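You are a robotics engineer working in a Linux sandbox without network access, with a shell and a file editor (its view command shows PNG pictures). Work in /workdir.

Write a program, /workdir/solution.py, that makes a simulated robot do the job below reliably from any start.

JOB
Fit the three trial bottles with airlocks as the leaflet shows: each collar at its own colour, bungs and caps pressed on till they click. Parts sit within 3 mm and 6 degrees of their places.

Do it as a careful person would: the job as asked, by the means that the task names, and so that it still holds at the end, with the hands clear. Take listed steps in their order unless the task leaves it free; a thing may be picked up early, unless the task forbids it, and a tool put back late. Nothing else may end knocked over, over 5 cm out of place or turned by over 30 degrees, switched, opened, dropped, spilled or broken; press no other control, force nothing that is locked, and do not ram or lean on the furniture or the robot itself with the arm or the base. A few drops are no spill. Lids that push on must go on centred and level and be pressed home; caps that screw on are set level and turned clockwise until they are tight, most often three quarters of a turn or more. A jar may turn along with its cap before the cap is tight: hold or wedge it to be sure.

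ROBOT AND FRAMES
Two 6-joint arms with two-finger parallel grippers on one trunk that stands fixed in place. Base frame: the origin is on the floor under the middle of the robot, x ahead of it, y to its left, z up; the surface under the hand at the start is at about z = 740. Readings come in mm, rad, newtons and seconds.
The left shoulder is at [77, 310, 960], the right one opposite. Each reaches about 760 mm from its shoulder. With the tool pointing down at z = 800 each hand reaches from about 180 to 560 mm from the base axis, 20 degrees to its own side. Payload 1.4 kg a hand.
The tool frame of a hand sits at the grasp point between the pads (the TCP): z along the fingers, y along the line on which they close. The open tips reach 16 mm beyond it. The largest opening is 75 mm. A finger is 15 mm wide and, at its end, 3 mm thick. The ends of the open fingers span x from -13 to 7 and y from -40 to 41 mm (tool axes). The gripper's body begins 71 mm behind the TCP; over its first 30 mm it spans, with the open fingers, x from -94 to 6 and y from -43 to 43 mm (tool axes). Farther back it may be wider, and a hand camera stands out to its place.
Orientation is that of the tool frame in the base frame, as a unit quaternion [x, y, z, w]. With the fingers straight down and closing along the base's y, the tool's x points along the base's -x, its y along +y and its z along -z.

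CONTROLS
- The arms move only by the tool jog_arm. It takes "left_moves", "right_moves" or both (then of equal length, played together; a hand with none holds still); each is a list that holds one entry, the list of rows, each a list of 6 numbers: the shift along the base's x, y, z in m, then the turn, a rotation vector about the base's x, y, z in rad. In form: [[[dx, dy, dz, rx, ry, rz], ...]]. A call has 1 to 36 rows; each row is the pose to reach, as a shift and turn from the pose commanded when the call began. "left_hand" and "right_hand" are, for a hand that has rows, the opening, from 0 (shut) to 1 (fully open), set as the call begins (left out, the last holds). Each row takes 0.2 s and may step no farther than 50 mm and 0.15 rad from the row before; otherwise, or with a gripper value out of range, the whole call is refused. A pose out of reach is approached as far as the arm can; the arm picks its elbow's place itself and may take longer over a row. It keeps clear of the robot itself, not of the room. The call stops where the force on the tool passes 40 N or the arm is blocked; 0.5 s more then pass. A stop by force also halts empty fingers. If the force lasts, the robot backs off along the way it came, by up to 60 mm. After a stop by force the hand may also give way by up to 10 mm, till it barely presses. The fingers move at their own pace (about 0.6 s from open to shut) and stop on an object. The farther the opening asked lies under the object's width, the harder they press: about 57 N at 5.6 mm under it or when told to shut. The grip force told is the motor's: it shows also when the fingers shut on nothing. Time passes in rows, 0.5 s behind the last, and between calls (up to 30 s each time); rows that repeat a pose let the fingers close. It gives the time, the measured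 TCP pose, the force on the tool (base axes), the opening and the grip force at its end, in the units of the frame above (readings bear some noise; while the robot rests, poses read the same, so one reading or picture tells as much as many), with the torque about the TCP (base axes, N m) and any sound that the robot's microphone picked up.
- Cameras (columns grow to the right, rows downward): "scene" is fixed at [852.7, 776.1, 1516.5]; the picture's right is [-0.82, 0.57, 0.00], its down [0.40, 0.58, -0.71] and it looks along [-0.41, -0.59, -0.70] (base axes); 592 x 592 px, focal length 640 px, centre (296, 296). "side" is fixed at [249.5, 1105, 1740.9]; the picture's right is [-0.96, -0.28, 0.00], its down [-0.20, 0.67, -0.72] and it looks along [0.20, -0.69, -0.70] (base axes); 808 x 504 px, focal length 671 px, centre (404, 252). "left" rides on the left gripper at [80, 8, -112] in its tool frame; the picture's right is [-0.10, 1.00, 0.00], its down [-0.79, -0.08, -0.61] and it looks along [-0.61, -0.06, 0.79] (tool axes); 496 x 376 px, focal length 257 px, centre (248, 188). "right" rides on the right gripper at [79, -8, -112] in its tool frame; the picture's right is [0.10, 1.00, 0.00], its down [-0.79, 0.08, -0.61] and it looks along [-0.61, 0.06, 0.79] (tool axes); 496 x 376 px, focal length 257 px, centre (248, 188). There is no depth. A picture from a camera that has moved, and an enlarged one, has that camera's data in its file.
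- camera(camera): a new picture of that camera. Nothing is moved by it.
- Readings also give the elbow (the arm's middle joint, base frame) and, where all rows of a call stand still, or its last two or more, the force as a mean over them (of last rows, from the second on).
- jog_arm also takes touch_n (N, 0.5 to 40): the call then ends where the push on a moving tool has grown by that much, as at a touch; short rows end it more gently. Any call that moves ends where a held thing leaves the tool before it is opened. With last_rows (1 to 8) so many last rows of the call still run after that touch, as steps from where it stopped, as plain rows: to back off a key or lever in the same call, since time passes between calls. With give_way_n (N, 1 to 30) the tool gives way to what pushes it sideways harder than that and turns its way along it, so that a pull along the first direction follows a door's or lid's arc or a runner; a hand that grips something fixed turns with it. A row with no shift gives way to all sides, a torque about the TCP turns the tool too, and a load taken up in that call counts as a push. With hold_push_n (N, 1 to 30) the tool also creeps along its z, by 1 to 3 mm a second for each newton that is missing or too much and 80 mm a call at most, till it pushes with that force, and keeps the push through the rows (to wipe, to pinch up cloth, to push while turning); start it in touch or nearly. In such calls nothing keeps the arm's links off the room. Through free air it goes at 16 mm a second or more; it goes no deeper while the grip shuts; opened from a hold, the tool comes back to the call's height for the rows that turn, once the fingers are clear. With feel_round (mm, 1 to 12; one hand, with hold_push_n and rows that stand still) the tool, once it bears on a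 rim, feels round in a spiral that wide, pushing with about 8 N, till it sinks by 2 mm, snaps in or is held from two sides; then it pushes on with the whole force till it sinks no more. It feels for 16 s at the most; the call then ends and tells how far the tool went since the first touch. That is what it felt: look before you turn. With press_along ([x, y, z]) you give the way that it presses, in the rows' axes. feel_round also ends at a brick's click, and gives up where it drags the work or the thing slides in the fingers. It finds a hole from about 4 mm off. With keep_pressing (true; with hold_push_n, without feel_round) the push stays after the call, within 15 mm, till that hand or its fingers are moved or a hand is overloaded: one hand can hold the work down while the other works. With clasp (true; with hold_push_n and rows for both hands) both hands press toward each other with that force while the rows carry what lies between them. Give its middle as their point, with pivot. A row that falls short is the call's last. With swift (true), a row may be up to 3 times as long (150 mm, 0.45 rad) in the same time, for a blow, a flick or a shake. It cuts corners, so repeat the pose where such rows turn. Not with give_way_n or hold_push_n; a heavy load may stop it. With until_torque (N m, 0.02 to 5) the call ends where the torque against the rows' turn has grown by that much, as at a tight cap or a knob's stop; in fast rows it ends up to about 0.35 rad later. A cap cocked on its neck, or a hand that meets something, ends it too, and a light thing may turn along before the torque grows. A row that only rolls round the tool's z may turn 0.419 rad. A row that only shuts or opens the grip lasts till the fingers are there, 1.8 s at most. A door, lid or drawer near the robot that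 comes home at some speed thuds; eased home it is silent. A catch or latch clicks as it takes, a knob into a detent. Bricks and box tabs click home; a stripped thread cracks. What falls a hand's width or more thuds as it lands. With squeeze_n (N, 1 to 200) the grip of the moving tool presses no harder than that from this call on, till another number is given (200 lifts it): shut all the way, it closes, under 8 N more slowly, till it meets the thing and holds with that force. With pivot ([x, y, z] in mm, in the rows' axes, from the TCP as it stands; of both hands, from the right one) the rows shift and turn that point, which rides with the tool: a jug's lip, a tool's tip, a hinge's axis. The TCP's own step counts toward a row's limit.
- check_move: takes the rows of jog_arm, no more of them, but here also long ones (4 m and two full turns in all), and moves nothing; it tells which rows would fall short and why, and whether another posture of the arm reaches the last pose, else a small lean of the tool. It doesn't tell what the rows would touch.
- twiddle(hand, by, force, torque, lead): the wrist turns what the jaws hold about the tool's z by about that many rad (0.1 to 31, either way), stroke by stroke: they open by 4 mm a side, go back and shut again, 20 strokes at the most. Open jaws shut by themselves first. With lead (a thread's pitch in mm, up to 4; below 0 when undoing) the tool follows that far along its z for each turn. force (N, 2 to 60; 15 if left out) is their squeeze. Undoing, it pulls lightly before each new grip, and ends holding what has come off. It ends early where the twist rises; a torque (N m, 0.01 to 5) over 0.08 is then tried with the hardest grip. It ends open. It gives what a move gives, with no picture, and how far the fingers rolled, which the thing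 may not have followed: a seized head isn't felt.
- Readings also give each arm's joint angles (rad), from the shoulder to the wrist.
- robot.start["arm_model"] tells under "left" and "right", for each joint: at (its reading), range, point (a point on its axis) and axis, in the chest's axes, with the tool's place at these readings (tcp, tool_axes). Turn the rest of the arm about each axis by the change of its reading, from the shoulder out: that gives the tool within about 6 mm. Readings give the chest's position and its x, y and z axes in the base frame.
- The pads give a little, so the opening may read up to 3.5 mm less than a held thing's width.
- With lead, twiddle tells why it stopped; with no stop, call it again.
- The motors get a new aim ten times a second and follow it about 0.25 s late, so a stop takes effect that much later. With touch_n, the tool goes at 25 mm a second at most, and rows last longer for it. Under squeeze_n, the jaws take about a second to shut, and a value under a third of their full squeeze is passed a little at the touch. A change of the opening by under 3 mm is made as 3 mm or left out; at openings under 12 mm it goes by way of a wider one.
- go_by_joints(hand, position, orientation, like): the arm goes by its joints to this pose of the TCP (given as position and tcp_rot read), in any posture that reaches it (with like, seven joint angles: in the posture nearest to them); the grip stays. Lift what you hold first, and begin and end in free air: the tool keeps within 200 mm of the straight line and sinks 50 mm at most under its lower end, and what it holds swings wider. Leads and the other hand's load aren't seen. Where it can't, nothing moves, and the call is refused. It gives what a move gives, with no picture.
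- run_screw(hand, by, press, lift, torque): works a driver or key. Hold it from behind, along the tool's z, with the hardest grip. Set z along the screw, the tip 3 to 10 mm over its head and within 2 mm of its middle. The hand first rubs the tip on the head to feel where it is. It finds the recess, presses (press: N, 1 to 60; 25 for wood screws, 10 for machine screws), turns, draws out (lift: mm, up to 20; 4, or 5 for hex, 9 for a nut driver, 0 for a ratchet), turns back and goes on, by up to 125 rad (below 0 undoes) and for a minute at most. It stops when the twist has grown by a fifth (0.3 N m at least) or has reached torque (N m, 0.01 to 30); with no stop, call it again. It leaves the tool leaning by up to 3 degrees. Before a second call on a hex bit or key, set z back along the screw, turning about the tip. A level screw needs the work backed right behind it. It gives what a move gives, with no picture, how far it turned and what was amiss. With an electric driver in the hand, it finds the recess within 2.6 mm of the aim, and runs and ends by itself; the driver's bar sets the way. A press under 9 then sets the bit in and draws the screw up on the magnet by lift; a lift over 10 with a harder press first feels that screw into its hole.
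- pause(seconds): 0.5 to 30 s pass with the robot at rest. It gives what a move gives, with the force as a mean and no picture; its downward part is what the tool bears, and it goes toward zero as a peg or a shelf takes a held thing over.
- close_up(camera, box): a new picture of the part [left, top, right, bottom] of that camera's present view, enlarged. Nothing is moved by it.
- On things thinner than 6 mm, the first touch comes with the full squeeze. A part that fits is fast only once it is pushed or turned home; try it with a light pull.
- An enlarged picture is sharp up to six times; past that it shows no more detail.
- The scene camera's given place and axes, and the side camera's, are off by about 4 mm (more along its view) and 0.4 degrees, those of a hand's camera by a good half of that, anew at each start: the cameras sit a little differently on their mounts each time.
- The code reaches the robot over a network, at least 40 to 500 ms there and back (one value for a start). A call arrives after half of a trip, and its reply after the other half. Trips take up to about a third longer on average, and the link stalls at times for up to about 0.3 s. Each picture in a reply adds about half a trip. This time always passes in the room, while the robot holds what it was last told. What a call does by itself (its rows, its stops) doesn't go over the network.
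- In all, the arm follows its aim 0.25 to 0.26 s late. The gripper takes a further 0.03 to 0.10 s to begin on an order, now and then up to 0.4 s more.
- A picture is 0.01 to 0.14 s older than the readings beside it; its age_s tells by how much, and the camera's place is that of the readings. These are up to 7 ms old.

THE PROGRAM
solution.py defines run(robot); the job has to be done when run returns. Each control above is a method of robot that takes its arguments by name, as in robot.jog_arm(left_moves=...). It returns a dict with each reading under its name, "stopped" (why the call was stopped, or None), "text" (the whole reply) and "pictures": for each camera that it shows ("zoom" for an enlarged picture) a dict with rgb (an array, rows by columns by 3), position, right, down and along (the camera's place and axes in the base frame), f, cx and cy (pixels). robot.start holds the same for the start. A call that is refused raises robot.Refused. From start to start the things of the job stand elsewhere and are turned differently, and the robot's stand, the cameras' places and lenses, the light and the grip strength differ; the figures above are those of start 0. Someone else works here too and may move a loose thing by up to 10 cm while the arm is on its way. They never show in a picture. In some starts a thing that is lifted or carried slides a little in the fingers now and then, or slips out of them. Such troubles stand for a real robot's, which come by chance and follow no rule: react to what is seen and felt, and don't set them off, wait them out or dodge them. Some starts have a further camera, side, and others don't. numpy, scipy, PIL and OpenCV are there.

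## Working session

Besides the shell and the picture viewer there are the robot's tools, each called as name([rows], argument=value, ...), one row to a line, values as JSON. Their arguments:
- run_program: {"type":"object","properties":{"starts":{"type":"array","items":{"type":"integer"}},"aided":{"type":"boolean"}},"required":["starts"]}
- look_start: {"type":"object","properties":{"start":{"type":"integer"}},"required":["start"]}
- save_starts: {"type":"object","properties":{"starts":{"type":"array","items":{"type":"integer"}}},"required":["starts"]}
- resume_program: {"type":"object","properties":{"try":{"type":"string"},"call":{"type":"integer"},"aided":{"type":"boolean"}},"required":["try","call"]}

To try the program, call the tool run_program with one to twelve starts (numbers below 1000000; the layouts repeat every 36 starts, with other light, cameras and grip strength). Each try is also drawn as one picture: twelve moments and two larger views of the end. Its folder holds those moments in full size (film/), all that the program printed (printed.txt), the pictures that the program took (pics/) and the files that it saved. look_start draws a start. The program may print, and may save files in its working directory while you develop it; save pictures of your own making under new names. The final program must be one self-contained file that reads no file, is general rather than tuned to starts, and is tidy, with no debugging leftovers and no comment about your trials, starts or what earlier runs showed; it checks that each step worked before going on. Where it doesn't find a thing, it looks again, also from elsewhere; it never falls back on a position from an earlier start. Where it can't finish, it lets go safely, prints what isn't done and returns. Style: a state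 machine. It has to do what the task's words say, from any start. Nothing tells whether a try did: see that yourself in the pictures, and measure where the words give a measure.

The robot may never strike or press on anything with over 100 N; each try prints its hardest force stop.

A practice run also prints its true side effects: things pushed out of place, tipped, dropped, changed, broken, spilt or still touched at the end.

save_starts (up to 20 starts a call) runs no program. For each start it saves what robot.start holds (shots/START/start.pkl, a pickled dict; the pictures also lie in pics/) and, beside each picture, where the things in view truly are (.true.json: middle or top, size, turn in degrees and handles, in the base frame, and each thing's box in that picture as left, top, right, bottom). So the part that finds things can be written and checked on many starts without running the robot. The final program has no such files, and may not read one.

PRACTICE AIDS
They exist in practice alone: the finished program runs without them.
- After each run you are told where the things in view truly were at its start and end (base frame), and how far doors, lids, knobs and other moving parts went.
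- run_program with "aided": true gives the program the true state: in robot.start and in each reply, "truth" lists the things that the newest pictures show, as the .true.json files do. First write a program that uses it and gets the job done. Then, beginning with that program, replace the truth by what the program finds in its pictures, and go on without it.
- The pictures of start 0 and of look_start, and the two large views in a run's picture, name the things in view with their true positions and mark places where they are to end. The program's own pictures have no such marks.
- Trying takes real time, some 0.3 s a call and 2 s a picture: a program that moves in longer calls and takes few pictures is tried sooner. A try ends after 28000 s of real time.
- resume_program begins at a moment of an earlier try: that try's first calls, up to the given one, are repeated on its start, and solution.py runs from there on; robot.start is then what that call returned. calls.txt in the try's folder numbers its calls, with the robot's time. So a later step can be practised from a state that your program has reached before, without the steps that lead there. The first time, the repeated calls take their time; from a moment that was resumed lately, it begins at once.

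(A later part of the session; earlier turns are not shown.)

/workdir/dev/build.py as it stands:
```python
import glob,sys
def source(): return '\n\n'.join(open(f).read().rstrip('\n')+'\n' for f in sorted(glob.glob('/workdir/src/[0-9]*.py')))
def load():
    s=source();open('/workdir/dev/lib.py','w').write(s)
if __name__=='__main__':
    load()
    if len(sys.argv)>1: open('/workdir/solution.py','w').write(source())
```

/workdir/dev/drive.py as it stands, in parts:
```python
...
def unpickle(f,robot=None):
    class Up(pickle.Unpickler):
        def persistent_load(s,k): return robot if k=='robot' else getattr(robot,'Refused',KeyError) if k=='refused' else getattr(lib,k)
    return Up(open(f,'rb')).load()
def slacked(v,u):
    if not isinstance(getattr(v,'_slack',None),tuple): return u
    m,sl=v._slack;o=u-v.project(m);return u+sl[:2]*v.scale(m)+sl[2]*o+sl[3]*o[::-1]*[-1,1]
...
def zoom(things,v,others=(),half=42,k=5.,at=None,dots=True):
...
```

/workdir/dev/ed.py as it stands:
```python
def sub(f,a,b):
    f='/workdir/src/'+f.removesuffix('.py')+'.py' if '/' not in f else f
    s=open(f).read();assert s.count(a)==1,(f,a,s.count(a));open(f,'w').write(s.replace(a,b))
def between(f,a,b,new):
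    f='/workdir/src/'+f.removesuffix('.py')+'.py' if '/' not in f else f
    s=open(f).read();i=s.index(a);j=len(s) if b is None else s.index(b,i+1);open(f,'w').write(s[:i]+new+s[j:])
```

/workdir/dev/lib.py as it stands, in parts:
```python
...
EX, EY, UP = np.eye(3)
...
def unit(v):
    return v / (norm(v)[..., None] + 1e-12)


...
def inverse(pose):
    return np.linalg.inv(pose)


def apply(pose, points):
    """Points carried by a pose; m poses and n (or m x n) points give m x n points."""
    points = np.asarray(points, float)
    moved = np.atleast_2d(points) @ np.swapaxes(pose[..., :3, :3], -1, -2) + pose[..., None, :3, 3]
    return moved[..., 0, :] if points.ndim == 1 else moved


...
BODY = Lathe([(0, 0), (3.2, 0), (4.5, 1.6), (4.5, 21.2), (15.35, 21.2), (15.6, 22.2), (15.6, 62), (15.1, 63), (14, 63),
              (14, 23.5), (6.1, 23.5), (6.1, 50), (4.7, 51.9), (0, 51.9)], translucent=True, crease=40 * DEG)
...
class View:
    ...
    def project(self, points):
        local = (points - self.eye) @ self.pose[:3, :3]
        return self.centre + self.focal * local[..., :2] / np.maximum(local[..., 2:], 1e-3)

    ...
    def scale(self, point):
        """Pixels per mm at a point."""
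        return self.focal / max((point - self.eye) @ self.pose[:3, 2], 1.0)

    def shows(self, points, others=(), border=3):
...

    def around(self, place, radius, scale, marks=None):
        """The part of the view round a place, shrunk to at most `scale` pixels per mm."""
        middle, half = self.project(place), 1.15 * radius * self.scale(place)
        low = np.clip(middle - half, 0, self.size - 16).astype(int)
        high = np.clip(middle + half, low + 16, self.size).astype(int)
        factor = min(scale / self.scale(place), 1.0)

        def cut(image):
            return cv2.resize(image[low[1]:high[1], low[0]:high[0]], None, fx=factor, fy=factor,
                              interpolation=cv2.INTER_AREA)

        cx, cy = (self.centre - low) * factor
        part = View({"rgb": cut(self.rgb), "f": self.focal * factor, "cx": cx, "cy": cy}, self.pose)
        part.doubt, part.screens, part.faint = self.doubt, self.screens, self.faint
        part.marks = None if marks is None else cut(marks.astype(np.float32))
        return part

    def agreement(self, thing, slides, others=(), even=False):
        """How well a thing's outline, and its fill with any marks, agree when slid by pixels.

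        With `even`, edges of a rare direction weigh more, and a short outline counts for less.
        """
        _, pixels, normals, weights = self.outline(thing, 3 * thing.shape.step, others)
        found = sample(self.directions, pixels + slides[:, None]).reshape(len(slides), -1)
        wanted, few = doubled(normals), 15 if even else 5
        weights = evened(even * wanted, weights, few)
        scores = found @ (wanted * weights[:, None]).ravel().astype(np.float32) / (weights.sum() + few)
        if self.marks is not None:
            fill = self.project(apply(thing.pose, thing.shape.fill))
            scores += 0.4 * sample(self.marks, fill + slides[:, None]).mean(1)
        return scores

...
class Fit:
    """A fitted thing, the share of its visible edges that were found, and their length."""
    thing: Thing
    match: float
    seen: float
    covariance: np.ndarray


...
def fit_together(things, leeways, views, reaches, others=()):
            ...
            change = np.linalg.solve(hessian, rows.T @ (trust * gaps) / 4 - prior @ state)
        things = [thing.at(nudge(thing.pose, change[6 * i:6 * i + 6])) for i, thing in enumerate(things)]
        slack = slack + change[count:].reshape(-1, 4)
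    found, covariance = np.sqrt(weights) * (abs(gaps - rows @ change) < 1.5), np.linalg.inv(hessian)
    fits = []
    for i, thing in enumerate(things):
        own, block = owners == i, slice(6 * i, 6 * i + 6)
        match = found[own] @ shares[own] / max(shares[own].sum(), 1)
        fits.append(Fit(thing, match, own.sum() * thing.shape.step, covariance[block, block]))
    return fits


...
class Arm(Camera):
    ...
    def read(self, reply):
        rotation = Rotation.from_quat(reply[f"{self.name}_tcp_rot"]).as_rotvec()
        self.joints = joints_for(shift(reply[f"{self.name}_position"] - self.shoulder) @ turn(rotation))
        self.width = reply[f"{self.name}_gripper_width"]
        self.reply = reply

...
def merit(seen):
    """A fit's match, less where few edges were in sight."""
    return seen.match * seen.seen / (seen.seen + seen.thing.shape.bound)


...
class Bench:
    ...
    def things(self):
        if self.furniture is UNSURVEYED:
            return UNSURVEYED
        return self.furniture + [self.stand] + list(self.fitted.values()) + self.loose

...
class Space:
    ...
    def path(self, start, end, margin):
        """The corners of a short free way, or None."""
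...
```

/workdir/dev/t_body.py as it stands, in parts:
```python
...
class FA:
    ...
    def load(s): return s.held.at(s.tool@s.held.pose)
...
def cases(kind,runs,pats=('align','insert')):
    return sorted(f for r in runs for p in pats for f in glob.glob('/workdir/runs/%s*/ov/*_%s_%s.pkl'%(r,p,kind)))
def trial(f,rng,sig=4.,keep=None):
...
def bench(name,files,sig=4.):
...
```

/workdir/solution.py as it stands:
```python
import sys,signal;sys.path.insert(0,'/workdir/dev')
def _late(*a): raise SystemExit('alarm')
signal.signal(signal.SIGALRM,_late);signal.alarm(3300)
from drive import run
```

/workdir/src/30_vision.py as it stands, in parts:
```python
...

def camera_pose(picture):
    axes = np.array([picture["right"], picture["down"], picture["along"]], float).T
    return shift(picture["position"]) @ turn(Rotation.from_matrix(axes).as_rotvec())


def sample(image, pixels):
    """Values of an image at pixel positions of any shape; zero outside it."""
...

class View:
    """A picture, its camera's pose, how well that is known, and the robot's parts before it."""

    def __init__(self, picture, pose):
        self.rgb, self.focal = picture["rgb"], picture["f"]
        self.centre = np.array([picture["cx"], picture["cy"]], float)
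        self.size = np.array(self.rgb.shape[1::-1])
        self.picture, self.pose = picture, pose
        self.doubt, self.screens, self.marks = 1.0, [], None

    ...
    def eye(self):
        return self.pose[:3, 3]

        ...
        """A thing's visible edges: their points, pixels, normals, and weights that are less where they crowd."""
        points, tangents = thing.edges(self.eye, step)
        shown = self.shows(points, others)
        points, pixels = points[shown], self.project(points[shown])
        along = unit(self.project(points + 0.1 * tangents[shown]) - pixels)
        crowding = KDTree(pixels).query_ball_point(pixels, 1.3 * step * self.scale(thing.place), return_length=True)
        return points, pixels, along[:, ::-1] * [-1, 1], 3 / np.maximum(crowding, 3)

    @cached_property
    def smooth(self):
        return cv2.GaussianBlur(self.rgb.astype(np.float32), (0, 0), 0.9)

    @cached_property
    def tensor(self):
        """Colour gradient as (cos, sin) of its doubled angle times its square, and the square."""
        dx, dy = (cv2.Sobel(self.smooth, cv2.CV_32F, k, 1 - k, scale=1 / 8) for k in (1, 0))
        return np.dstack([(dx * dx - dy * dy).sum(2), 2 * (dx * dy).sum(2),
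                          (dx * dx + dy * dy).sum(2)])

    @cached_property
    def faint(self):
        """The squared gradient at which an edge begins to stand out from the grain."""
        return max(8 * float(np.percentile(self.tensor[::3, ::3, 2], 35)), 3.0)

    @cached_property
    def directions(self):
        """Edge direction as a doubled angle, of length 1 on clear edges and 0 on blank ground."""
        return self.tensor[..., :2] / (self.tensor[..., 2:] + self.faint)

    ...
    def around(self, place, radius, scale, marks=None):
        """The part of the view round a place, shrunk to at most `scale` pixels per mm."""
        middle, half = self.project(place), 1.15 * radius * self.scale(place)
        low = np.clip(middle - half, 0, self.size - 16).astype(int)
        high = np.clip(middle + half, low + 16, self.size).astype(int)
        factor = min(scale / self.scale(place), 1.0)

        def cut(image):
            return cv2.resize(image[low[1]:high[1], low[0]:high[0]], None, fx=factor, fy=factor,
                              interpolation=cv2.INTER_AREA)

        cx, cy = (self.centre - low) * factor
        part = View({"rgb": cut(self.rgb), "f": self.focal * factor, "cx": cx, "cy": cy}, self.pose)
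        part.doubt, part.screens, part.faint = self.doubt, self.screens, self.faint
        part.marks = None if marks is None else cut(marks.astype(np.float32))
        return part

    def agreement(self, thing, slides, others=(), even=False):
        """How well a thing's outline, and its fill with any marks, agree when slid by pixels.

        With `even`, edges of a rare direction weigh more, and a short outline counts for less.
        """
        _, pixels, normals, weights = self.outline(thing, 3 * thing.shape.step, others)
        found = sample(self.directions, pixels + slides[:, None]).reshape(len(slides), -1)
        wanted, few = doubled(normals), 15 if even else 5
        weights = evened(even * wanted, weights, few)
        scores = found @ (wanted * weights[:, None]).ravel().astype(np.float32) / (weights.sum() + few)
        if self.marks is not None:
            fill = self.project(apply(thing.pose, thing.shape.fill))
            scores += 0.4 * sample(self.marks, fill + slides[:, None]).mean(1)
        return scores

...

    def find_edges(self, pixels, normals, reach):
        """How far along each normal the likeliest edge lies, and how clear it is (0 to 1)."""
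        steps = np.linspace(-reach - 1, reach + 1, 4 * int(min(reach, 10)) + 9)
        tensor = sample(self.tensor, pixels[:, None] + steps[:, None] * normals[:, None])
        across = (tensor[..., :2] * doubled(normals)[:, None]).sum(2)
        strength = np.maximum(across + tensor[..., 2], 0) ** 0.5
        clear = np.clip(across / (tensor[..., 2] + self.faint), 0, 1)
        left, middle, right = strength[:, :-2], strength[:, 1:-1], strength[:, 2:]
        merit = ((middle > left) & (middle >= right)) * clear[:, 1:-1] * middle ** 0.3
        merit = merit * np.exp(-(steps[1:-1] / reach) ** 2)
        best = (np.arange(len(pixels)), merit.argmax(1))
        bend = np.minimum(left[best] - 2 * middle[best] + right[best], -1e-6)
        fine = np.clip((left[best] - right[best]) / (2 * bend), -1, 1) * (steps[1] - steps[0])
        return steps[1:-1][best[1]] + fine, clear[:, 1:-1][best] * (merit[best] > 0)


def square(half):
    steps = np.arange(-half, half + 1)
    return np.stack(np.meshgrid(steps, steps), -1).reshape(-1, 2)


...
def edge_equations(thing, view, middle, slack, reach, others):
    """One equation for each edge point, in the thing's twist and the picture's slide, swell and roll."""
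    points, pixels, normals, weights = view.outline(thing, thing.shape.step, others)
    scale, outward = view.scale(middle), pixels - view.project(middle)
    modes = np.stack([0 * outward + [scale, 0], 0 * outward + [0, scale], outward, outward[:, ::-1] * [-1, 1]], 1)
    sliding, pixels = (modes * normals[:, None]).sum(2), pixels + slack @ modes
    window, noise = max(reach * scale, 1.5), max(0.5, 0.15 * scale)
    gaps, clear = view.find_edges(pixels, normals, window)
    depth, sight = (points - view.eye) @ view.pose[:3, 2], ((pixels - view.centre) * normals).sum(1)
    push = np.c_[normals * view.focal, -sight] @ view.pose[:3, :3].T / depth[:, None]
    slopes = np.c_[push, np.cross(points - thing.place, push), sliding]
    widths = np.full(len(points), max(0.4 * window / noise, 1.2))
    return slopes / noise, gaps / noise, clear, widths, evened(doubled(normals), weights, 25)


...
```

```bash
cd /workdir/dev; cp -r ../src ../tmp/src43; grep -n "\.faint\|\.tensor\|\.directions\|find_edges\|translucent" ../src/*.py drive.py | cut -c1-150; cat > e.py <<'X'
from ed import *
between('30_vision','''    @cached_property
    def tensor(self):''','''    @cached_property
    def hsv(self):''','''    @cached_property
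    def plain(self):
        return Edges(self.smooth, self.whole and self.whole.plain.faint)

    @cached_property
    def tinted(self):
        return Edges(self.smooth @ TINTING, self.whole and self.whole.tinted.faint)

    def edges(self, thing):
        """The edges to seek a thing in: a translucent one stands out from what is behind it by its tint."""
        return self.tinted if getattr(thing.shape, "translucent", False) else self.plain

''')
s=open('/workdir/src/30_vision.py').read()
a=s.index('    def find_edges(');b=s.index('def square(half)')
fe=s[a:b].replace('def find_edges','def find');s=s[:a].rstrip('\n')+'\n\n\n'+s[b:]
s=s.replace('class View:\n','''class Edges:
    """The edges in an image.

    tensor: the gradient as (cos, sin) of its doubled angle times its square, and the square.
    faint: the square at which an edge begins to stand out from the grain.
    directions: the doubled angle as a vector, of length 1 on clear edges and 0 on blank ground.
    """

    def __init__(self, image, faint=None):
        dx, dy = (cv2.Sobel(image, cv2.CV_32F, k, 1 - k, scale=1 / 8) for k in (1, 0))
        self.tensor = np.dstack([(dx * dx - dy * dy).sum(2), 2 * (dx * dy).sum(2), (dx * dx + dy * dy).sum(2)])
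        self.faint = faint or max(8 * float(np.percentile(self.tensor[::3, ::3, 2], 35)), 3.0)
        self.directions = self.tensor[..., :2] / (self.tensor[..., 2:] + self.faint)

'''+fe+'class View:\n')
s=s.replace('self.doubt, self.screens, self.marks = 1.0, [], None','self.doubt, self.screens, self.marks, self.whole = 1.0, [], None, None')
s=s.replace('part.doubt, part.screens, part.faint = self.doubt, self.screens, self.faint','part.doubt, part.screens, part.whole = self.doubt, self.screens, self')
s=s.replace('sample(self.directions,','sample(self.edges(thing).directions,').replace('view.find_edges(','view.edges(thing).find(')
s=s.replace('def camera_pose(','''TINTING = np.float32([[0.3, -2], [0.3, 3], [0.3, -1]])  # from RGB to brightness and the clear plastic's tint


def camera_pose(''')
open('/workdir/src/30_vision.py','w').write(s)
X
python3 e.py; python3 build.py; sed -n 18,62p ../src/30_vision.py; cat > t_x.py <<'X'
from t_body import *
f='/workdir/runs/044_start79/ov/0484_align_body.pkl'
rows=[]
for nm,M in (('rgb',np.eye(3)),('a',[[0.3,-2],[0.3,3],[0.3,-1]]),('b',[[0.1,-2],[0.1,3],[0.1,-1]]),('c',[[0.0,-2],[0.0,3],[0.0,-1]])):
    lib.TINTING=np.float32(M)
    for i in range(4):
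        k=[];r=trial(f,np.random.default_rng(i),4.,k);print(nm,r[0],'%.2f %.2f'%r[1:3],r[4])
    F,V,O=k;rows.append(np.hstack([zoom([x.thing for x in F],v,O,50,3.5,at=F[0].thing.place-15*UP) for v in V]))
cv2.imwrite('/workdir/tmp/m.jpg',np.vstack([np.hstack(rows[:2]),np.hstack(rows[2:])]))
X
python3 t_x.py
```

```text
../src/10_geometry.py:93:    def __init__(self, profile, translucent=False, crease=25 * DEG):
../src/10_geometry.py:105:        self.translucent, self.crease = translucent, crease
../src/10_geometry.py:117:                shows = (before != after) | (sharp & (before | self.translucent))
../src/10_geometry.py:122:            if wall and abs(grazing) < 1 and (outward > 0 or not self.translucent):
../src/10_geometry.py:127:        if self.translucent:
../src/10_geometry.py:133:        """Whether the solid stands between each point and the eye; a translucent one shows what is in it."""
../src/10_geometry.py:147:        if self.translucent:
../src/20_shapes.py:26:              (14, 23.5), (6.1, 23.5), (6.1, 50), (4.7, 51.9), (0, 51.9)], translucent=True, crease=40 * DEG)
../src/30_vision.py:82:        return max(8 * float(np.percentile(self.tensor[::3, ::3, 2], 35)), 3.0)
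../src/30_vision.py:87:        return self.tensor[..., :2] / (self.tensor[..., 2:] + self.faint)
../src/30_vision.py:107:        part.doubt, part.screens, part.faint = self.doubt, self.screens, self.faint
../src/30_vision.py:117:        found = sample(self.directions, pixels + slides[:, None]).reshape(len(slides), -1)
../src/30_vision.py:134:    def find_edges(self, pixels, normals, reach):
../src/30_vision.py:137:        tensor = sample(self.tensor, pixels[:, None] + steps[:, None] * normals[:, None])
../src/30_vision.py:140:        clear = np.clip(across / (tensor[..., 2] + self.faint), 0, 1)
../src/30_vision.py:181:    gaps, clear = view.find_edges(pixels, normals, window)
    return values.reshape((-1,) + image.shape[2:])[:len(flat)].reshape(
        pixels.shape[:-1] + image.shape[2:])


class Edges:
    """The edges in an image.

    tensor: the gradient as (cos, sin) of its doubled angle times its square, and the square.
    faint: the square at which an edge begins to stand out from the grain.
    directions: the doubled angle as a vector, of length 1 on clear edges and 0 on blank ground.
    """

    def __init__(self, image, faint=None):
        dx, dy = (cv2.Sobel(image, cv2.CV_32F, k, 1 - k, scale=1 / 8) for k in (1, 0))
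        self.tensor = np.dstack([(dx * dx - dy * dy).sum(2), 2 * (dx * dy).sum(2), (dx * dx + dy * dy).sum(2)])
        self.faint = faint or max(8 * float(np.percentile(self.tensor[::3, ::3, 2], 35)), 3.0)
        self.directions = self.tensor[..., :2] / (self.tensor[..., 2:] + self.faint)

    def find(self, pixels, normals, reach):
        """How far along each normal the likeliest edge lies, and how clear it is (0 to 1)."""
        steps = np.linspace(-reach - 1, reach + 1, 4 * int(min(reach, 10)) + 9)
        tensor = sample(self.tensor, pixels[:, None] + steps[:, None] * normals[:, None])
        across = (tensor[..., :2] * doubled(normals)[:, None]).sum(2)
        strength = np.maximum(across + tensor[..., 2], 0) ** 0.5
        clear = np.clip(across / (tensor[..., 2] + self.faint), 0, 1)
        left, middle, right = strength[:, :-2], strength[:, 1:-1], strength[:, 2:]
        merit = ((middle > left) & (middle >= right)) * clear[:, 1:-1] * middle ** 0.3
        merit = merit * np.exp(-(steps[1:-1] / reach) ** 2)
        best = (np.arange(len(pixels)), merit.argmax(1))
        bend = np.minimum(left[best] - 2 * middle[best] + right[best], -1e-6)
        fine = np.clip((left[best] - right[best]) / (2 * bend), -1, 1) * (steps[1] - steps[0])
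        return steps[1:-1][best[1]] + fine, clear[:, 1:-1][best] * (merit[best] > 0)


class View:
    """A picture, its camera's pose, how well that is known, and the robot's parts before it."""

    def __init__(self, picture, pose):
        self.rgb, self.focal = picture["rgb"], picture["f"]
        self.centre = np.array([picture["cx"], picture["cy"]], float)
        self.size = np.array(self.rgb.shape[1::-1])
        self.picture, self.pose = picture, pose
        self.doubt, self.screens, self.marks, self.whole = 1.0, [], None, None

    @property
rgb [0.1 0.4 0. ] 0.30 0.58 
rgb [-0.1 -0.6  0.9] 0.38 0.58 
rgb [5.3 6.6 0.5] 0.33 0.57 
rgb [ 5.9  6.3 -0.7] 0.29 0.55 the body is upside down
a [-0.  -0.3 -0.2] 0.32 0.59 
a [-0.2 -0.7  0.9] 0.35 0.58 
a [6.  6.9 0.2] 0.28 0.56 
a [ 5.7  6.3 -0.7] 0.27 0.56 the body is upside down
b [-0.1 -0.9 -0. ] 0.32 0.57 
b [-0.2 -0.9  0.9] 0.32 0.59 
b [ 5.6  6.7 -0.6] 0.24 0.57 the body is upside down
b [ 1.5  1.9 -0.5] 0.21 0.56 
c [ 0.1 -0.8 -0.2] 0.26 0.58 
c [-0.1 -0.5  1.1] 0.29 0.58 
c [ 0.2 -0.6 -0.2] 0.25 0.57 
c [ 2.5  4.8 -0.9] 0.23 0.57 
```

View /workdir/tmp/m.jpg

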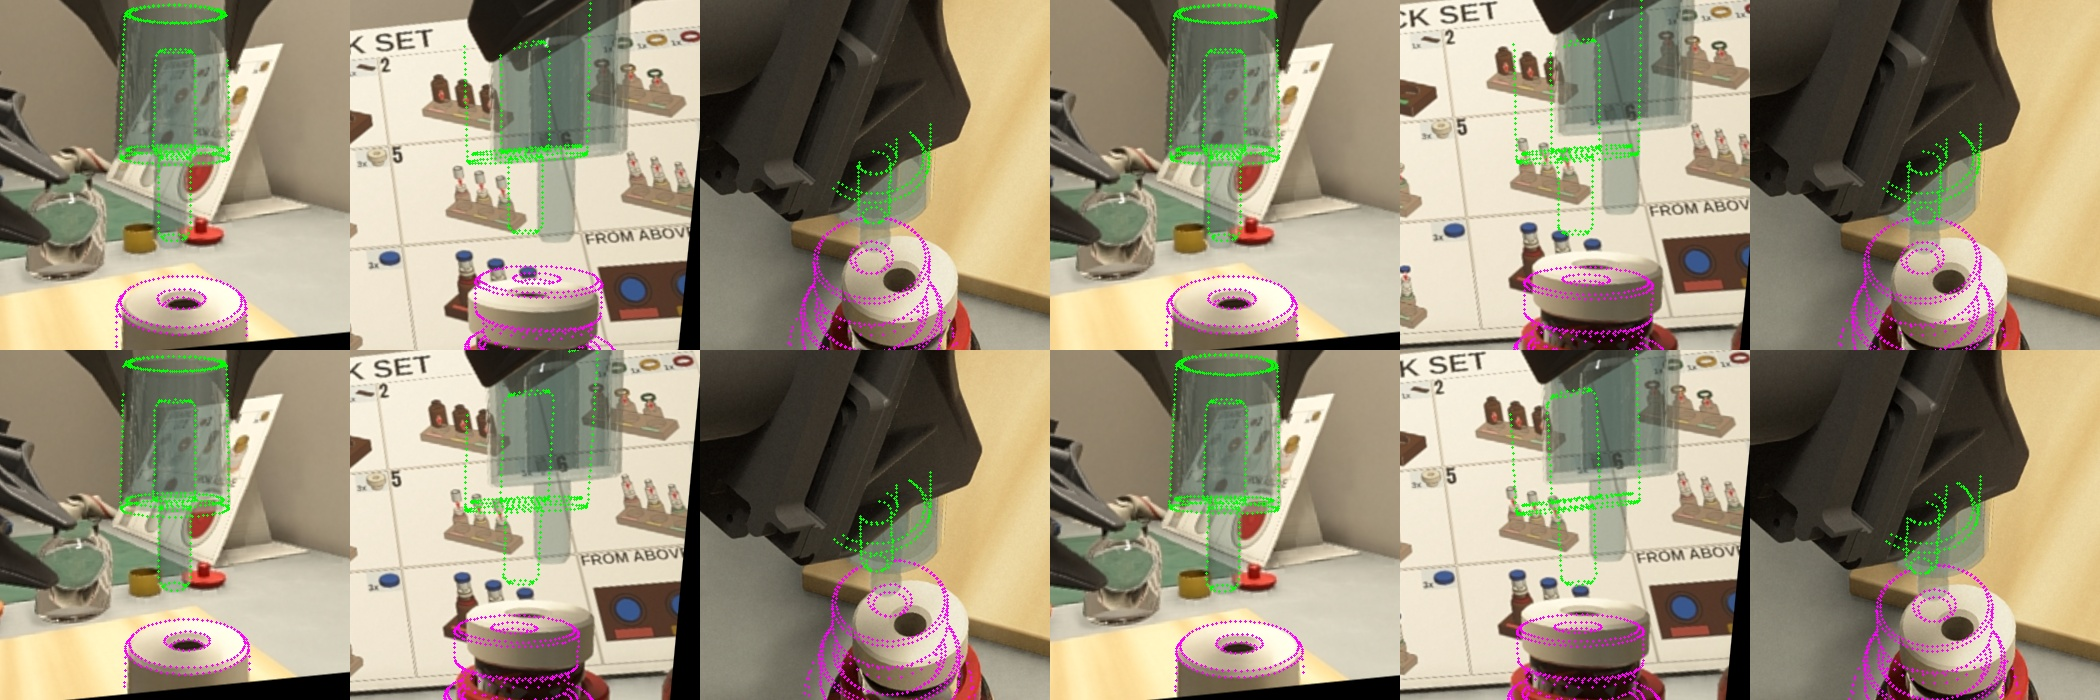

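```bash
cd /workdir/dev; cat > t_x.py <<'X'
from t_body import *
def contrast(v,t,slides,O,img):
    side=unit(np.cross(t.axis,t.place-v.eye));h=np.linspace(-29,29,20);R=np.where(h<-10.3,4.5,15.6)
    P=[np.vstack([t.place+np.outer(h,t.axis)+s*np.outer(r,side) for s in(-1,1)]) for r in (R-2.5,R+2.5)]
    ok=v.shows(P[0],O)&v.shows(P[1],O)
    a,b=(sample(img,v.project(p[ok])+slides[:,None]) for p in P)
    return np.clip((a-b)/0.08,-1,1).sum(1)/(ok.sum()+5)
for f in ['/workdir/runs/044_start79/ov/0484_align_body.pkl','/workdir/runs/041_start58/ov/0443_insert_body.pkl']+cases('body',['041'])[5:60:18]:
  if not os.path.exists(f): f=f.replace('insert','align')
  print(f)
  for k in (1,):
    for nm,M in (('rgb',np.eye(3)),('b',[[0.1,-2],[0.1,3],[0.1,-1]]),('c',[[0.0,-2],[0.0,3],[0.0,-1]]),('contrast',None)):
        th,F,V,O=unpickle(f);t=F[0].thing;v=V[k];off=slacked(v,v.project(t.place))-v.project(t.place)
        if M is not None: lib.TINTING=np.float32(M)
        c=v.around(t.place,90,1.6);side=unit(np.cross(t.axis,t.place-v.eye));d=np.arange(-16,17,1.)
        S=[]
        for dz in (-2,-1,0,1,2):
            sl=c.project(t.place+np.outer(d,side)+dz*UP)-c.project(t.place)+off*c.focal/v.focal
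            S.append(c.agreement(t,sl,list(O)+[F[1].thing],even=True) if M is not None else contrast(c,t,sl,list(O)+[F[1].thing],np.log(c.smooth+25)@np.float32([-1,1.5,-0.5])))
        print('%8s'%nm,' '.join('%3d'%(100*x) for x in np.max(S,0)))
X
python3 t_x.py
```

```text
/workdir/runs/044_start79/ov/0484_align_body.pkl
     rgb  23  13  18  17  15  12  15  13  19  34  40  43  40  31  19  16  19  15  20  20  27  25  17  15  16  11  11  13  10  13  13  12  10
       b  20  15  16  18  13  10  11  10  16  23  35  37  33  20  10   8  11  15  19  15  21  19  13  10  11   7   6   8   6   6   6   6   7
       c  14  11  11  11   8   7   7   8  13  18  27  26  23  12   7   4   7  11  15  11  14  11  10   7   7   5   3   4   4   3   4   4   5
contrast   7   4  -1  -4  -2   1   8  19  38  57  69  69  63  47  28  18  13   9   4   0  -4  -3   2  10  11   6  -2  -4  -5  -7 -12 -16 -22
/workdir/runs/041_start58/ov/0443_insert_body.pkl
     rgb   7   6   9  10   8   5   7   9   8  15  19  25  29  26  23  19  14  13  10  10  13  14  11  10   9   7   8   9   7   8   9  13  10
       b   3   4   7   8   6   4   3   3   3   8  13  18  19  17  15  14   7   4   5   6   9   8   6   5   4   3   4   5   5   4   5   5   5
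       c   2   4   7   8   6   3   2   2   2   5  10  16  18  12   7   6   1   1   3   4   7   6   5   4   2   2   3   3   3   3   3   3   2
contrast   9   6   1  -2  -4  -4  -1   2   7  22  47  58  57  52  40  22   8   0  -7  -7  -4  -4  -2  -2  -1  -8 -10 -10  -9  -9 -10 -10  -8
/workdir/runs/041_start53/ov/0449_align_body.pkl
     rgb   0   0  -1   2   4   8   8   8  10   7   7   9   7  10  17  30  27  26  23  19  16  15  13  10  12  14  12  11  12   7   6   5   5
       b   0   1   1   2   4   8   7   8  10   5   5   5   3   6  12  24  24  18  17  13  13  11   9   8   9  11   9   5   5   5   4   3   4
       c   1   1   3   4   6   7   8   8   8   4   4   5   6   9  13  19  20  14  13  10   9   8   5   3   6   8   5   2   2   4   4   3   3
contrast   9   3   0   0  -2  -8 -13 -18 -21 -16  -5   6  17  28  41  49  47  43  27  10  -4 -10 -16 -22 -22 -15  -8  -2   2   5   4   1   2
/workdir/runs/041_start54/ov/0516_align_body.pkl
     rgb   0  -1   0   1   2   7  11  14  10  10   7  12  16  21  25  35  38  37  21  15  14  12  12  10   9   9   8   8   4   5   4   2   2
       b   1   1   1   2   4   5   5   9  10   8   5   8  10  16  22  27  33  31  18  14  11   8   8   5   5   7   7   3   1   3   2   1   0
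       c   2   2   3   4   5   5   4  10  13  10   7  10  12  17  23  27  33  31  20  17  13   9   9   5   5   6   8   2   2   3   3   1   0
contrast   7   7   8  10   6  -6 -16 -19 -21 -20 -10   4  10  17  36  54  57  55  46  24   0  -6  -9 -12 -13 -11  -9  -8 -10 -12 -15 -18 -20
/workdir/runs/041_start56/ov/0504_insert_body.pkl
     rgb   4   0  -1  -2   0   2   3   4   8   7   6   5  10  16  23  25  30  30  18  15  21  15   9  11   7   3   2   2   4   0  -2  -2  -1
       b   0  -3  -4  -3  -1   0   3   3   2   2   2   0   4  12  22  24  29  29  19  15  16  14  11   8   5   6   2   2   0  -2  -4  -3  -6
       c   0  -3  -3  -2  -1   0   3   2   1   1   3   1   1   8  18  17  26  23  15  12  10   9  11   8   5   6   4   3  -2  -3  -4  -2  -6
contrast  11  15  15  12   9  10   8   6   4   0  -3  -4  -1   9  35  48  57  66  65  58  38  13  -3 -24 -15  -3   6   7   2   5  -1 -12 -22
/workdir/runs/041_start59/ov/0405_align_body.pkl
     rgb   7   7   6   5  10  10  10   9   8   6   3   7  10  13  17  23  31  22  12  13  12  11   8   7   0  11  11   9   4   2   5   4   6
       b   4   4   4   4   4   6   5   8   7   5   1   2   4   7   9  17  21  15   6   8   6   5   4   4   2   8   7   0  -1  -1   0  -2  -2
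       c   2   4   4   5   2   5   6   7   7   6   3   4   6   9   8  17  21  14   4   5   4   4   4   6   5   6   5  -3  -5  -1  -1  -3  -3
contrast   9   1  -1  -7 -12 -16 -16 -14 -12 -12  -5   6  16  34  52  64  67  63  49  26   9   2  -4  -9  -7  -3  -2   2   5   4   4   4   2
```

```bash
cd /workdir/dev; cp ../tmp/src43/30_vision.py ../src/30_vision.py; python3 build.py; cat > t_x.py <<'X'
from t_body import *
bo=lib.best_offset;ft=lib.fit_together;rg=lib.regard
for f in ['/workdir/runs/044_start79/ov/0484_align_body.pkl',glob.glob('/workdir/runs/041_start58/ov/0443_*_body.pkl')[0]]:
  T=pickle.load(open(f[:-3]+'tru','rb'));true=np.array(T[0]['centre'])-T[1]['centre']
  def bo2(a,t,*r): w=bo(a,t,*r);print('   start err',a.place-t.place-true,'coarse err',a.place-t.place-w-true);return w
  def ft2(things,*r):
    F=ft(things,*r)
    if len(F)==2: print('      fit',things[0].place-things[1].place-true,'->',F[0].thing.place-F[1].thing.place-true,'%.2f %.2f'%(F[0].match,F[1].match),'body moved',F[0].thing.place-things[0].place)
    return F
  lib.best_offset=bo2;lib.fit_together=ft2
  for i in range(5):
    r=trial(f,np.random.default_rng(i),4. if i<4 else 0.);print(r[0],'%.2f %.2f'%r[1:3],r[4])
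X
python3 t_x.py
```

```text
   start err [ 2.6  3.8 -3.2] coarse err [ 0.8 -0.7  0.4]
   start err [ 4.   6.  -2.2] coarse err [5.8 6.  0.5]
      fit [ 0.8 -0.7  0.4] -> [0.1 0.4 0. ] 0.31 0.61 body moved [-1.7 -0.9  0.4]
      fit [ 2.6  3.8 -3.2] -> [ 2.   2.5 -2.2] 0.24 0.45 body moved [-0.8 -0.9  0.1]
      fit [5.8 6.  0.5] -> [ 6.2  6.6 -0.4] 0.29 0.61 body moved [-0.  -0.6 -0. ]
      fit [ 4.   6.  -2.2] -> [ 4.7  6.7 -1.9] 0.32 0.54 body moved [-0.1 -0.3  0.1]
[0.1 0.4 0. ] 0.30 0.58 
   start err [ 2.2  0.7 -0.4] coarse err [ 0.4 -2.   3.2]
      fit [ 0.4 -2.   3.2] -> [-0.1 -0.6  0.9] 0.39 0.62 body moved [-1.9 -1.4 -0.9]
      fit [ 2.2  0.7 -0.4] -> [ 1.1 -0.2  1.6] 0.33 0.44 body moved [ 0.5  1.  -0.4]
[-0.1 -0.6  0.9] 0.38 0.58 
   start err [3.5 7.2 3.4] coarse err [5.3 6.3 1.6]
   start err [3.9 7.9 2.1] coarse err [5.7 6.1 0.3]
      fit [5.3 6.3 1.6] -> [5.3 6.6 0.5] 0.34 0.60 body moved [ 0.6  1.1 -1.1]
      fit [3.5 7.2 3.4] -> [3.4 7.4 1.7] 0.33 0.54 body moved [-0.1 -0.1 -1.2]
      fit [5.7 6.1 0.3] -> [ 6.2  6.7 -0.7] 0.31 0.59 body moved [-0.3 -0.6 -0.2]
      fit [3.9 7.9 2.1] -> [4.3 7.2 0.6] 0.32 0.53 body moved [-0.6 -0.9 -0.1]
[5.3 6.6 0.5] 0.33 0.57 
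   start err [-5.1 11.  -1.2] coarse err [3.  2.  0.6]
   start err [-3.4 13.7 -1.3] coarse err [5.6 4.7 0.5]
      fit [3.  2.  0.6] -> [2.1 2.  0.1] 0.23 0.61 body moved [ 0.1  0.7 -0.5]
      fit [-5.1 11.  -1.2] -> [-4.4 11.5 -0.2] 0.29 0.44 body moved [ 0.8  1.4 -0.2]
      fit [5.6 4.7 0.5] -> [ 5.9  6.3 -0.7] 0.30 0.58 body moved [ 0.2  0.3 -0.2]
      fit [-3.4 13.7 -1.3] -> [-3.8 13.4 -1.8] 0.34 0.36 body moved [-0.1  0.   0. ]
[ 5.9  6.3 -0.7] 0.29 0.55 the body is upside down
   start err [ 2.7  2.7 -1. ] coarse err [ 0.  -1.8  0.8]
   start err [4.6 5.6 0.4] coarse err [6.4 6.5 0.4]
      fit [ 0.  -1.8  0.8] -> [-0.3 -1.  -0.1] 0.37 0.61 body moved [-1.  -0.   0.1]
      fit [ 2.7  2.7 -1. ] -> [ 2.2  3.2 -0.9] 0.26 0.60 body moved [-1.3 -0.4  0.5]
      fit [6.4 6.5 0.4] -> [ 6.1  6.9 -0.6] 0.31 0.59 body moved [-0.6 -1.1 -0.1]
      fit [4.6 5.6 0.4] -> [ 4.9  7.3 -0.5] 0.32 0.60 body moved [-0.3 -0.4 -0.1]
[-0.3 -1.  -0.1] 0.36 0.58 
   start err [ 3.5  2.6 -4. ] coarse err [1.7 0.8 0.5]
      fit [1.7 0.8 0.5] -> [ 0.8 -0.1 -0.2] 0.33 0.51 body moved [-1.7 -0.9  0.4]
      fit [ 3.5  2.6 -4. ] -> [ 3.4  2.6 -2.8] 0.32 0.39 body moved [-1.  -0.   0.6]
[ 0.8 -0.1 -0.2] 0.31 0.48 
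   start err [ 3.7 -0.2 -1.8] coarse err [1.9 0.7 2.7]
   start err [ 2.5 -0.2 -2.6] coarse err [1.6 0.7 1.9]
      fit [1.9 0.7 2.7] -> [ 0.6 -0.3  1.7] 0.35 0.51 body moved [-2.6 -1.5  0.6]
      fit [ 3.7 -0.2 -1.8] -> [ 2.1  0.4 -1.9] 0.35 0.33 body moved [-1.1  0.1 -0.7]
      fit [1.6 0.7 1.9] -> [ 0.9 -0.2  1.7] 0.41 0.52 body moved [-0.9 -0.8  0.5]
      fit [ 2.5 -0.2 -2.6] -> [ 2.9 -0.1 -3.4] 0.35 0.35 body moved [-0.5 -0.4  0.3]
[ 0.9 -0.2  1.7] 0.40 0.49 
   start err [5.5 6.2 1.3] coarse err [1.9 0.8 3.1]
   start err [3.3 5.2 0.3] coarse err [ 0.6 -0.2  1.2]
      fit [1.9 0.8 3.1] -> [ 0.6 -0.3  1.7] 0.33 0.50 body moved [-2.7 -1.5 -0.1]
      fit [5.5 6.2 1.3] -> [ 7.3  5.6 -0.7] 0.24 0.37 body moved [ 1.3  0.9 -1.3]
      fit [ 0.6 -0.2  1.2] -> [ 0.8 -0.  -0. ] 0.33 0.49 body moved [-1.  -1.1 -0.2]
      fit [3.3 5.2 0.3] -> [ 4.2  3.9 -1. ] 0.34 0.38 body moved [-0.7 -0.5  0.4]
[ 0.6 -0.3  1.7] 0.32 0.47 
   start err [-3.8 10.3 -2.1] coarse err [3.4 1.3 0.6]
      fit [3.4 1.3 0.6] -> [2.2 1.4 0.2] 0.33 0.50 body moved [-1.   0.1 -0.3]
      fit [-3.8 10.3 -2.1] -> [-5.1 10.2 -2.8] 0.37 0.14 body moved [-0.9  0.2 -0.5]
[2.2 1.4 0.2] 0.32 0.47 
   start err [ 3.4  1.6 -1.5] coarse err [ 0.7 -0.2  1.2]
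   start err [ 4.   3.2 -1.4] coarse err [0.4 0.5 1.3]
      fit [ 0.7 -0.2  1.2] -> [ 0.8 -0.2 -0. ] 0.33 0.50 body moved [-1.  -0.3  0.3]
      fit [ 3.4  1.6 -1.5] -> [ 3.4  2.5 -1.2] 0.33 0.49 body moved [-0.1  0.8  0.4]
      fit [0.4 0.5 1.3] -> [ 0.8 -0.1 -0.1] 0.33 0.50 body moved [-1.2 -1.3 -0.1]
      fit [ 4.   3.2 -1.4] -> [ 3.3  2.7 -1. ] 0.34 0.48 body moved [-0.6 -0.5  0.3]
[ 0.8 -0.1 -0.1] 0.32 0.47 
```

```bash
cd /workdir/dev; cat > e.py <<'X'
from ed import *
sub('10_geometry','''    @cached_property
    def distance_map(self):''','''    def flanks(self, eye):
        """Two sets of points along the sides as seen from a point of view: just inside them, and just outside."""
        outer, heights = self.start[:self.start[:, 1].argmax() + 1], np.linspace(-0.46, 0.46, 20) * self.height
        radii, side = np.interp(heights, outer[:, 1], outer[:, 0]), unit(np.cross(UP, eye))
        return np.array([np.vstack([np.outer(heights, UP) + np.outer(radii + gap, sign * side) for sign in (-1, 1)])
                         for gap in (-2.5, 2.5)])

    @cached_property
    def distance_map(self):''')
sub('30_vision','''    def around(self, place''','''    @cached_property
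    def tint(self):
        """How far each pixel's colour leans to that of the clear plastic, whatever its brightness."""
        return np.log(self.smooth + 25) @ np.float32([-1, 1.5, -0.5])

    def contrast(self, thing, slides, others=()):
        """How much more tinted a translucent thing is than what is beside it (-1 to 1), when slid by pixels."""
        inside, outside = apply(thing.pose, thing.shape.flanks(apply(inverse(thing.pose), self.eye)))
        shown = self.shows(inside, others) & self.shows(outside, others)
        inside, outside = (sample(self.tint, self.project(points[shown]) + slides[:, None])
                           for points in (inside, outside))
        return np.clip((inside - outside) / 0.08, -1, 1).sum(1) / (shown.sum() + 5)

    def around(self, place''')
X
python3 e.py; python3 build.py; cat > t_x.py <<'X'
from t_body import *
for pat in ('approach','align','insert','check'):
    R={};L=[]
    for f in cases('body',['039','040','041','042','044'],(pat,)):
        th,F,V,O=unpickle(f);t=F[0].thing;O=list(O)+[x.thing for x in F[1:]];cs=[]
        for k,v in enumerate(V):
            off=slacked(v,v.project(t.place))-v.project(t.place)
            P=apply(t.pose,t.shape.flanks(apply(inverse(t.pose),v.eye)));n=(v.shows(P[0],O)&v.shows(P[1],O)).sum()
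            c=v.contrast(t,off[None],O)[0];nm='own' if k==0 else 'scene' if v.size[0]==592 else 'watch';R.setdefault(nm,[]).append(c);cs.append((nm,round(c,2),n))
        m=np.mean([c[1] for c in cs]);R.setdefault('mean',[]).append(m);L.append((m,f.split('/')[3][:12],f.split('/')[-1][:4],'%.2f'%merit(F[0]),' '.join('%s %.2f/%d'%c for c in cs)))
    print(pat,{k:(len(v),np.percentile(v,[0,5,25,50,90]).round(2).tolist()) for k,v in R.items()})
    for l in sorted(L)[:5]: print('    %.2f'%l[0],*l[1:])
X
python3 t_x.py
```

```text
approach {'own': (91, [-0.02, 0.19, 0.32, 0.41, 0.55]), 'scene': (85, [-0.03, 0.01, 0.23, 0.33, 0.46]), 'mean': (91, [-0.02, 0.2, 0.3, 0.36, 0.5])}
    -0.03 040_start52 0486 0.37 own -0.02/40 scene -0.03/40
    0.01 041_start62 0434 0.44 own 0.02/40 scene -0.01/40
    0.15 039_start38 0444 0.37 own 0.15/40 scene 0.14/40
    0.17 041_start53 0437 0.37 own 0.19/40 scene 0.14/37
    0.18 044_start79 0437 0.41 own 0.21/40 scene 0.16/40
align {'own': (183, [-0.49, 0.15, 0.32, 0.46, 0.62]), 'watch': (183, [-0.16, 0.11, 0.47, 0.58, 0.68]), 'scene': (133, [-0.05, 0.13, 0.25, 0.32, 0.5]), 'mean': (183, [0.06, 0.19, 0.37, 0.44, 0.56])}
    0.06 042_start55 0405 0.32 own 0.27/16 watch -0.16/27
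    0.09 041_start62 0372 0.26 own 0.24/22 watch -0.06/29
    0.14 040_start51 0454 0.37 own -0.49/20 watch 0.58/32 scene 0.32/30
    0.15 041_start62 0375 0.26 own 0.32/25 watch -0.03/30
    0.15 039_start36 0641 0.28 own 0.22/19 watch -0.14/31 scene 0.36/23
insert {'own': (149, [-0.06, 0.08, 0.24, 0.38, 0.58]), 'watch': (149, [-0.21, 0.07, 0.41, 0.53, 0.64]), 'mean': (149, [0.05, 0.19, 0.33, 0.39, 0.54]), 'scene': (58, [-0.03, 0.11, 0.22, 0.31, 0.44])}
    0.05 042_start55 0408 0.31 own 0.12/11 watch -0.02/21
    0.07 042_start55 0411 0.34 own 0.25/5 watch -0.12/13
    0.09 040_start49 0532 0.39 own 0.38/10 watch -0.21/15
    0.13 041_start58 0443 0.32 own 0.21/13 watch 0.05/21
    0.13 041_start56 0419 0.32 own 0.23/14 watch 0.20/23 scene -0.03/10
check {'own': (65, [-0.44, 0.14, 0.4, 0.51, 0.71]), 'watch': (65, [-0.01, 0.24, 0.54, 0.63, 0.69]), 'scene': (58, [-0.01, 0.24, 0.33, 0.41, 0.56]), 'mean': (65, [0.2, 0.31, 0.43, 0.49, 0.61])}
    0.20 042_start55 0416 0.38 own 0.42/26 watch -0.01/26
    0.23 041_start56 0510 0.33 own -0.44/26 watch 0.63/26 scene 0.51/26
    0.27 041_start62 0406 0.31 own 0.14/26 watch 0.29/26 scene 0.37/26
    0.31 040_start50 0478 0.36 own 0.39/26 watch 0.54/26 scene -0.01/26
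    0.32 039_start36 0666 0.39 own 0.13/26 watch 0.37/26 scene 0.45/26
```

```bash
cd /workdir/dev; cat > t_y.py <<'X'
from t_body import *
ims=[]
for r,c,k in (('042_start55','0405',1),('041_start62','0372',1),('040_start51','0454',0),('039_start36','0641',1),('040_start49','0532',1),('040_start52','0486',0),('041_start62','0434',0),('041_start56','0510',0)):
    th,F,V,O=unpickle(glob.glob('/workdir/runs/%s/ov/%s_*_body.pkl'%(r,c))[0]);v=V[k];T=[x.thing for x in F]
    a=zoom(T,v,O,50,3.5);v.rgb=np.dstack([(128+700*v.tint).clip(0,255).astype(np.uint8)]*3);ims.append(np.vstack([a,zoom(T,v,O,50,3.5,dots=False)]))
cv2.imwrite('/workdir/tmp/m.jpg',np.vstack([np.hstack(ims[:4]),np.hstack(ims[4:])]))
X
python3 t_y.py
```

```text
(no output)
```

View /workdir/tmp/m.jpg

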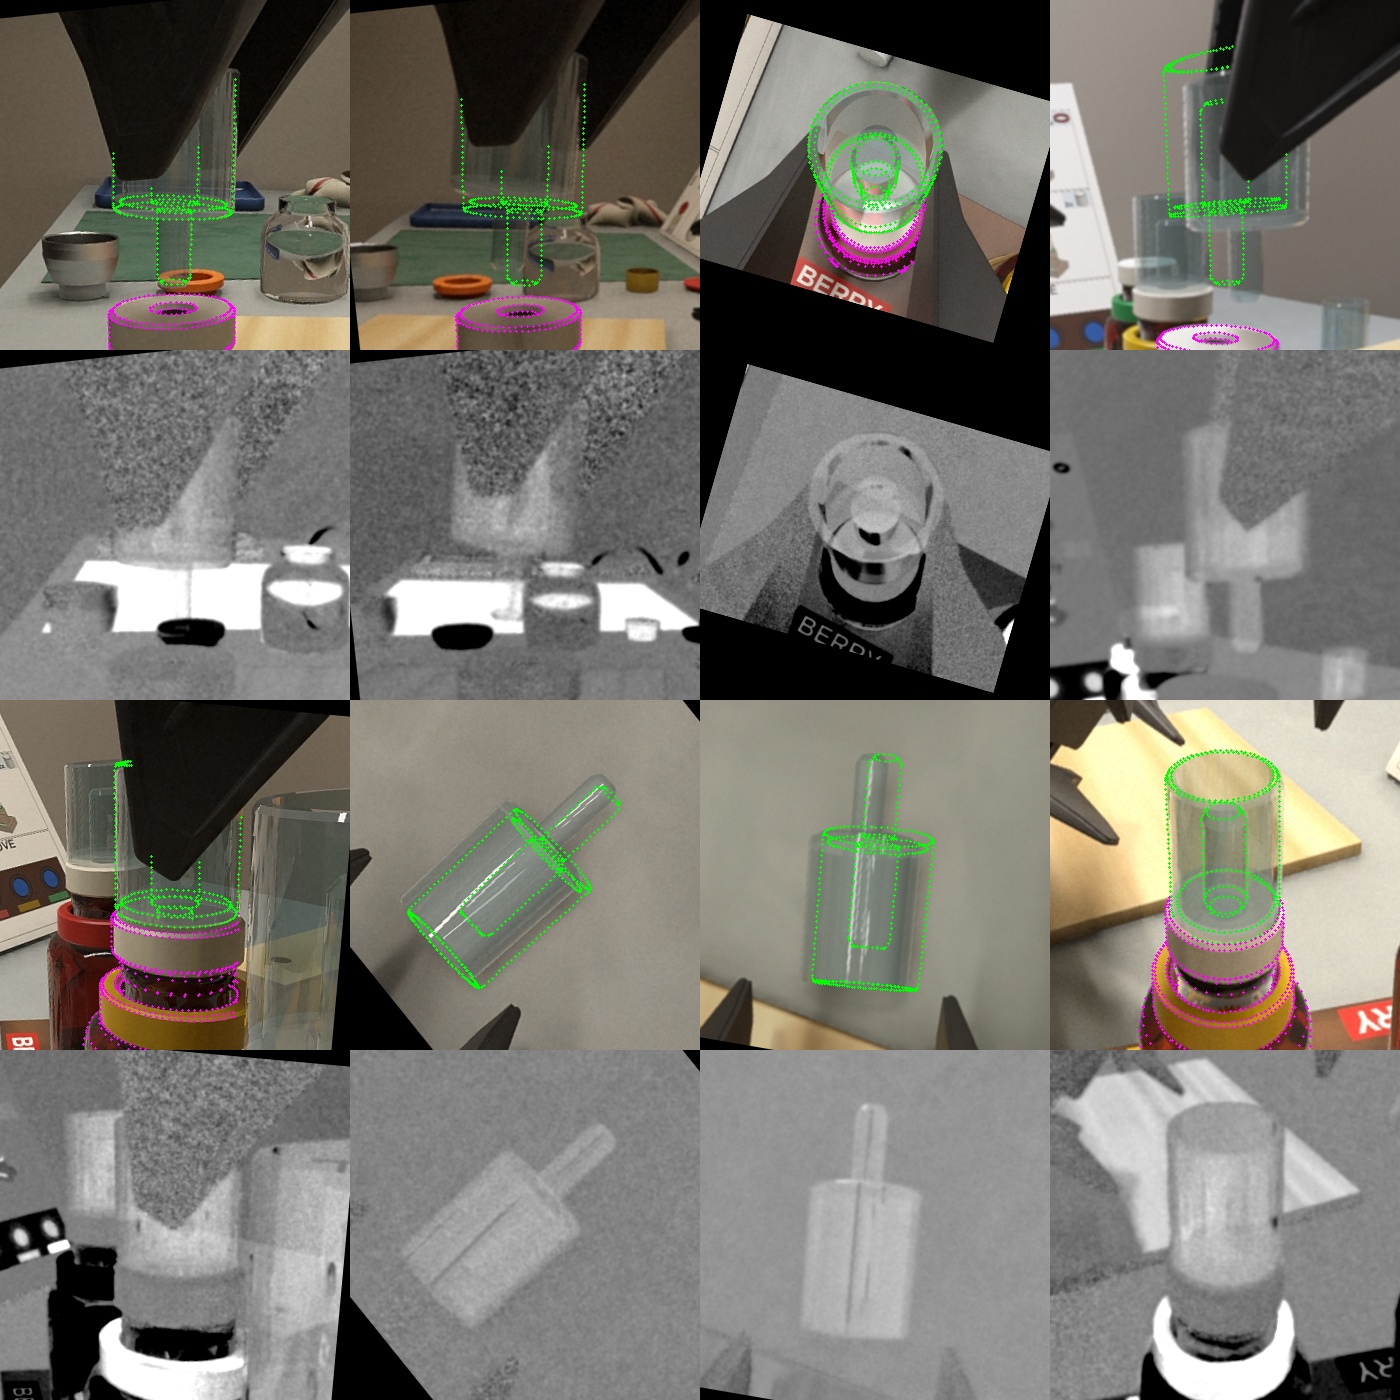

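```bash
cd /workdir/dev; cat > e.py <<'X'
from ed import *
sub('30_vision','''        return np.log(self.smooth + 25) @ np.float32([-1, 1.5, -0.5])
''','''        return np.clip(np.log(self.smooth + 25) @ np.float32([-1, 1.5, -0.5]), -0.06, 0.17)
''')
sub('30_vision','''        if self.marks is not None:
''','''        if thing.shape is BODY:
            scores += 0.4 * self.contrast(thing, slides, others)
        if self.marks is not None:
''')
sub('30_vision','''        fits.append(Fit(thing, match,''','''        if thing.shape is BODY:
            screens = list(others) + things[:i] + things[i + 1:]
            match += 0.35 * np.mean([view.contrast(thing, slide[None] * view.scale(thing.place), screens) - 0.3
                                     for view, slide in zip(views, slack[:, :2])])
        fits.append(Fit(thing, match,''')
sub('30_vision','''    """A fitted thing, the share of its visible edges that were found, and their length."""''','''    """A fitted thing, the share of its visible edges that were found (a body's tint counts too), and their length."""''')
X
python3 e.py; python3 build.py; python3 t_x.py | grep -v "^    "; cat > t_y.py <<'X'
from t_body import *
fs=cases('body',['040','041','042','044']);f='/workdir/runs/044_start79/ov/0484_align_body.pkl'
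bench('tint',fs[::2]+[f]*8+glob.glob('/workdir/runs/041_start58/ov/0443_*_body.pkl')*3)
X
timeout 500 python3 t_y.py
```

```text
approach {'own': (91, [-0.02, 0.19, 0.31, 0.39, 0.55]), 'scene': (85, [-0.03, 0.0, 0.23, 0.33, 0.45]), 'mean': (91, [-0.02, 0.2, 0.3, 0.36, 0.48])}
align {'own': (183, [-0.45, 0.15, 0.31, 0.45, 0.62]), 'watch': (183, [-0.14, 0.11, 0.47, 0.57, 0.67]), 'scene': (133, [0.02, 0.12, 0.25, 0.32, 0.46]), 'mean': (183, [0.1, 0.19, 0.37, 0.43, 0.55])}
insert {'own': (149, [-0.06, 0.08, 0.23, 0.37, 0.58]), 'watch': (149, [-0.21, 0.08, 0.41, 0.53, 0.64]), 'mean': (149, [0.02, 0.19, 0.33, 0.39, 0.53]), 'scene': (58, [-0.03, 0.1, 0.22, 0.31, 0.44])}
check {'own': (65, [-0.44, 0.18, 0.39, 0.5, 0.7]), 'watch': (65, [0.01, 0.21, 0.54, 0.62, 0.68]), 'scene': (58, [-0.05, 0.24, 0.33, 0.4, 0.53]), 'mean': (65, [0.22, 0.3, 0.42, 0.49, 0.61])}
    044_start79 0484 [4.9 7.3 2.6] m 0.29 0.52 v3 the body is upside down was [ 2.8  3.  -0.3]
    044_start79 0484 [ 7.   9.6 -1. ] m 0.27 0.53 v3  was [ 2.8  3.  -0.3]
    044_start79 0484 [ 9.2 12.8 -1.8] m 0.23 0.52 v3  was [ 2.8  3.  -0.3]
    044_start79 0484 [7.1 9.5 2.2] m 0.30 0.53 v3 the body is upside down was [ 2.8  3.  -0.3]
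tint 94 xy [0.83, 1.58, 9.48] >3: 4 z 0.88+-1.24 merit [0.23, 0.27, 0.41] 377s
```

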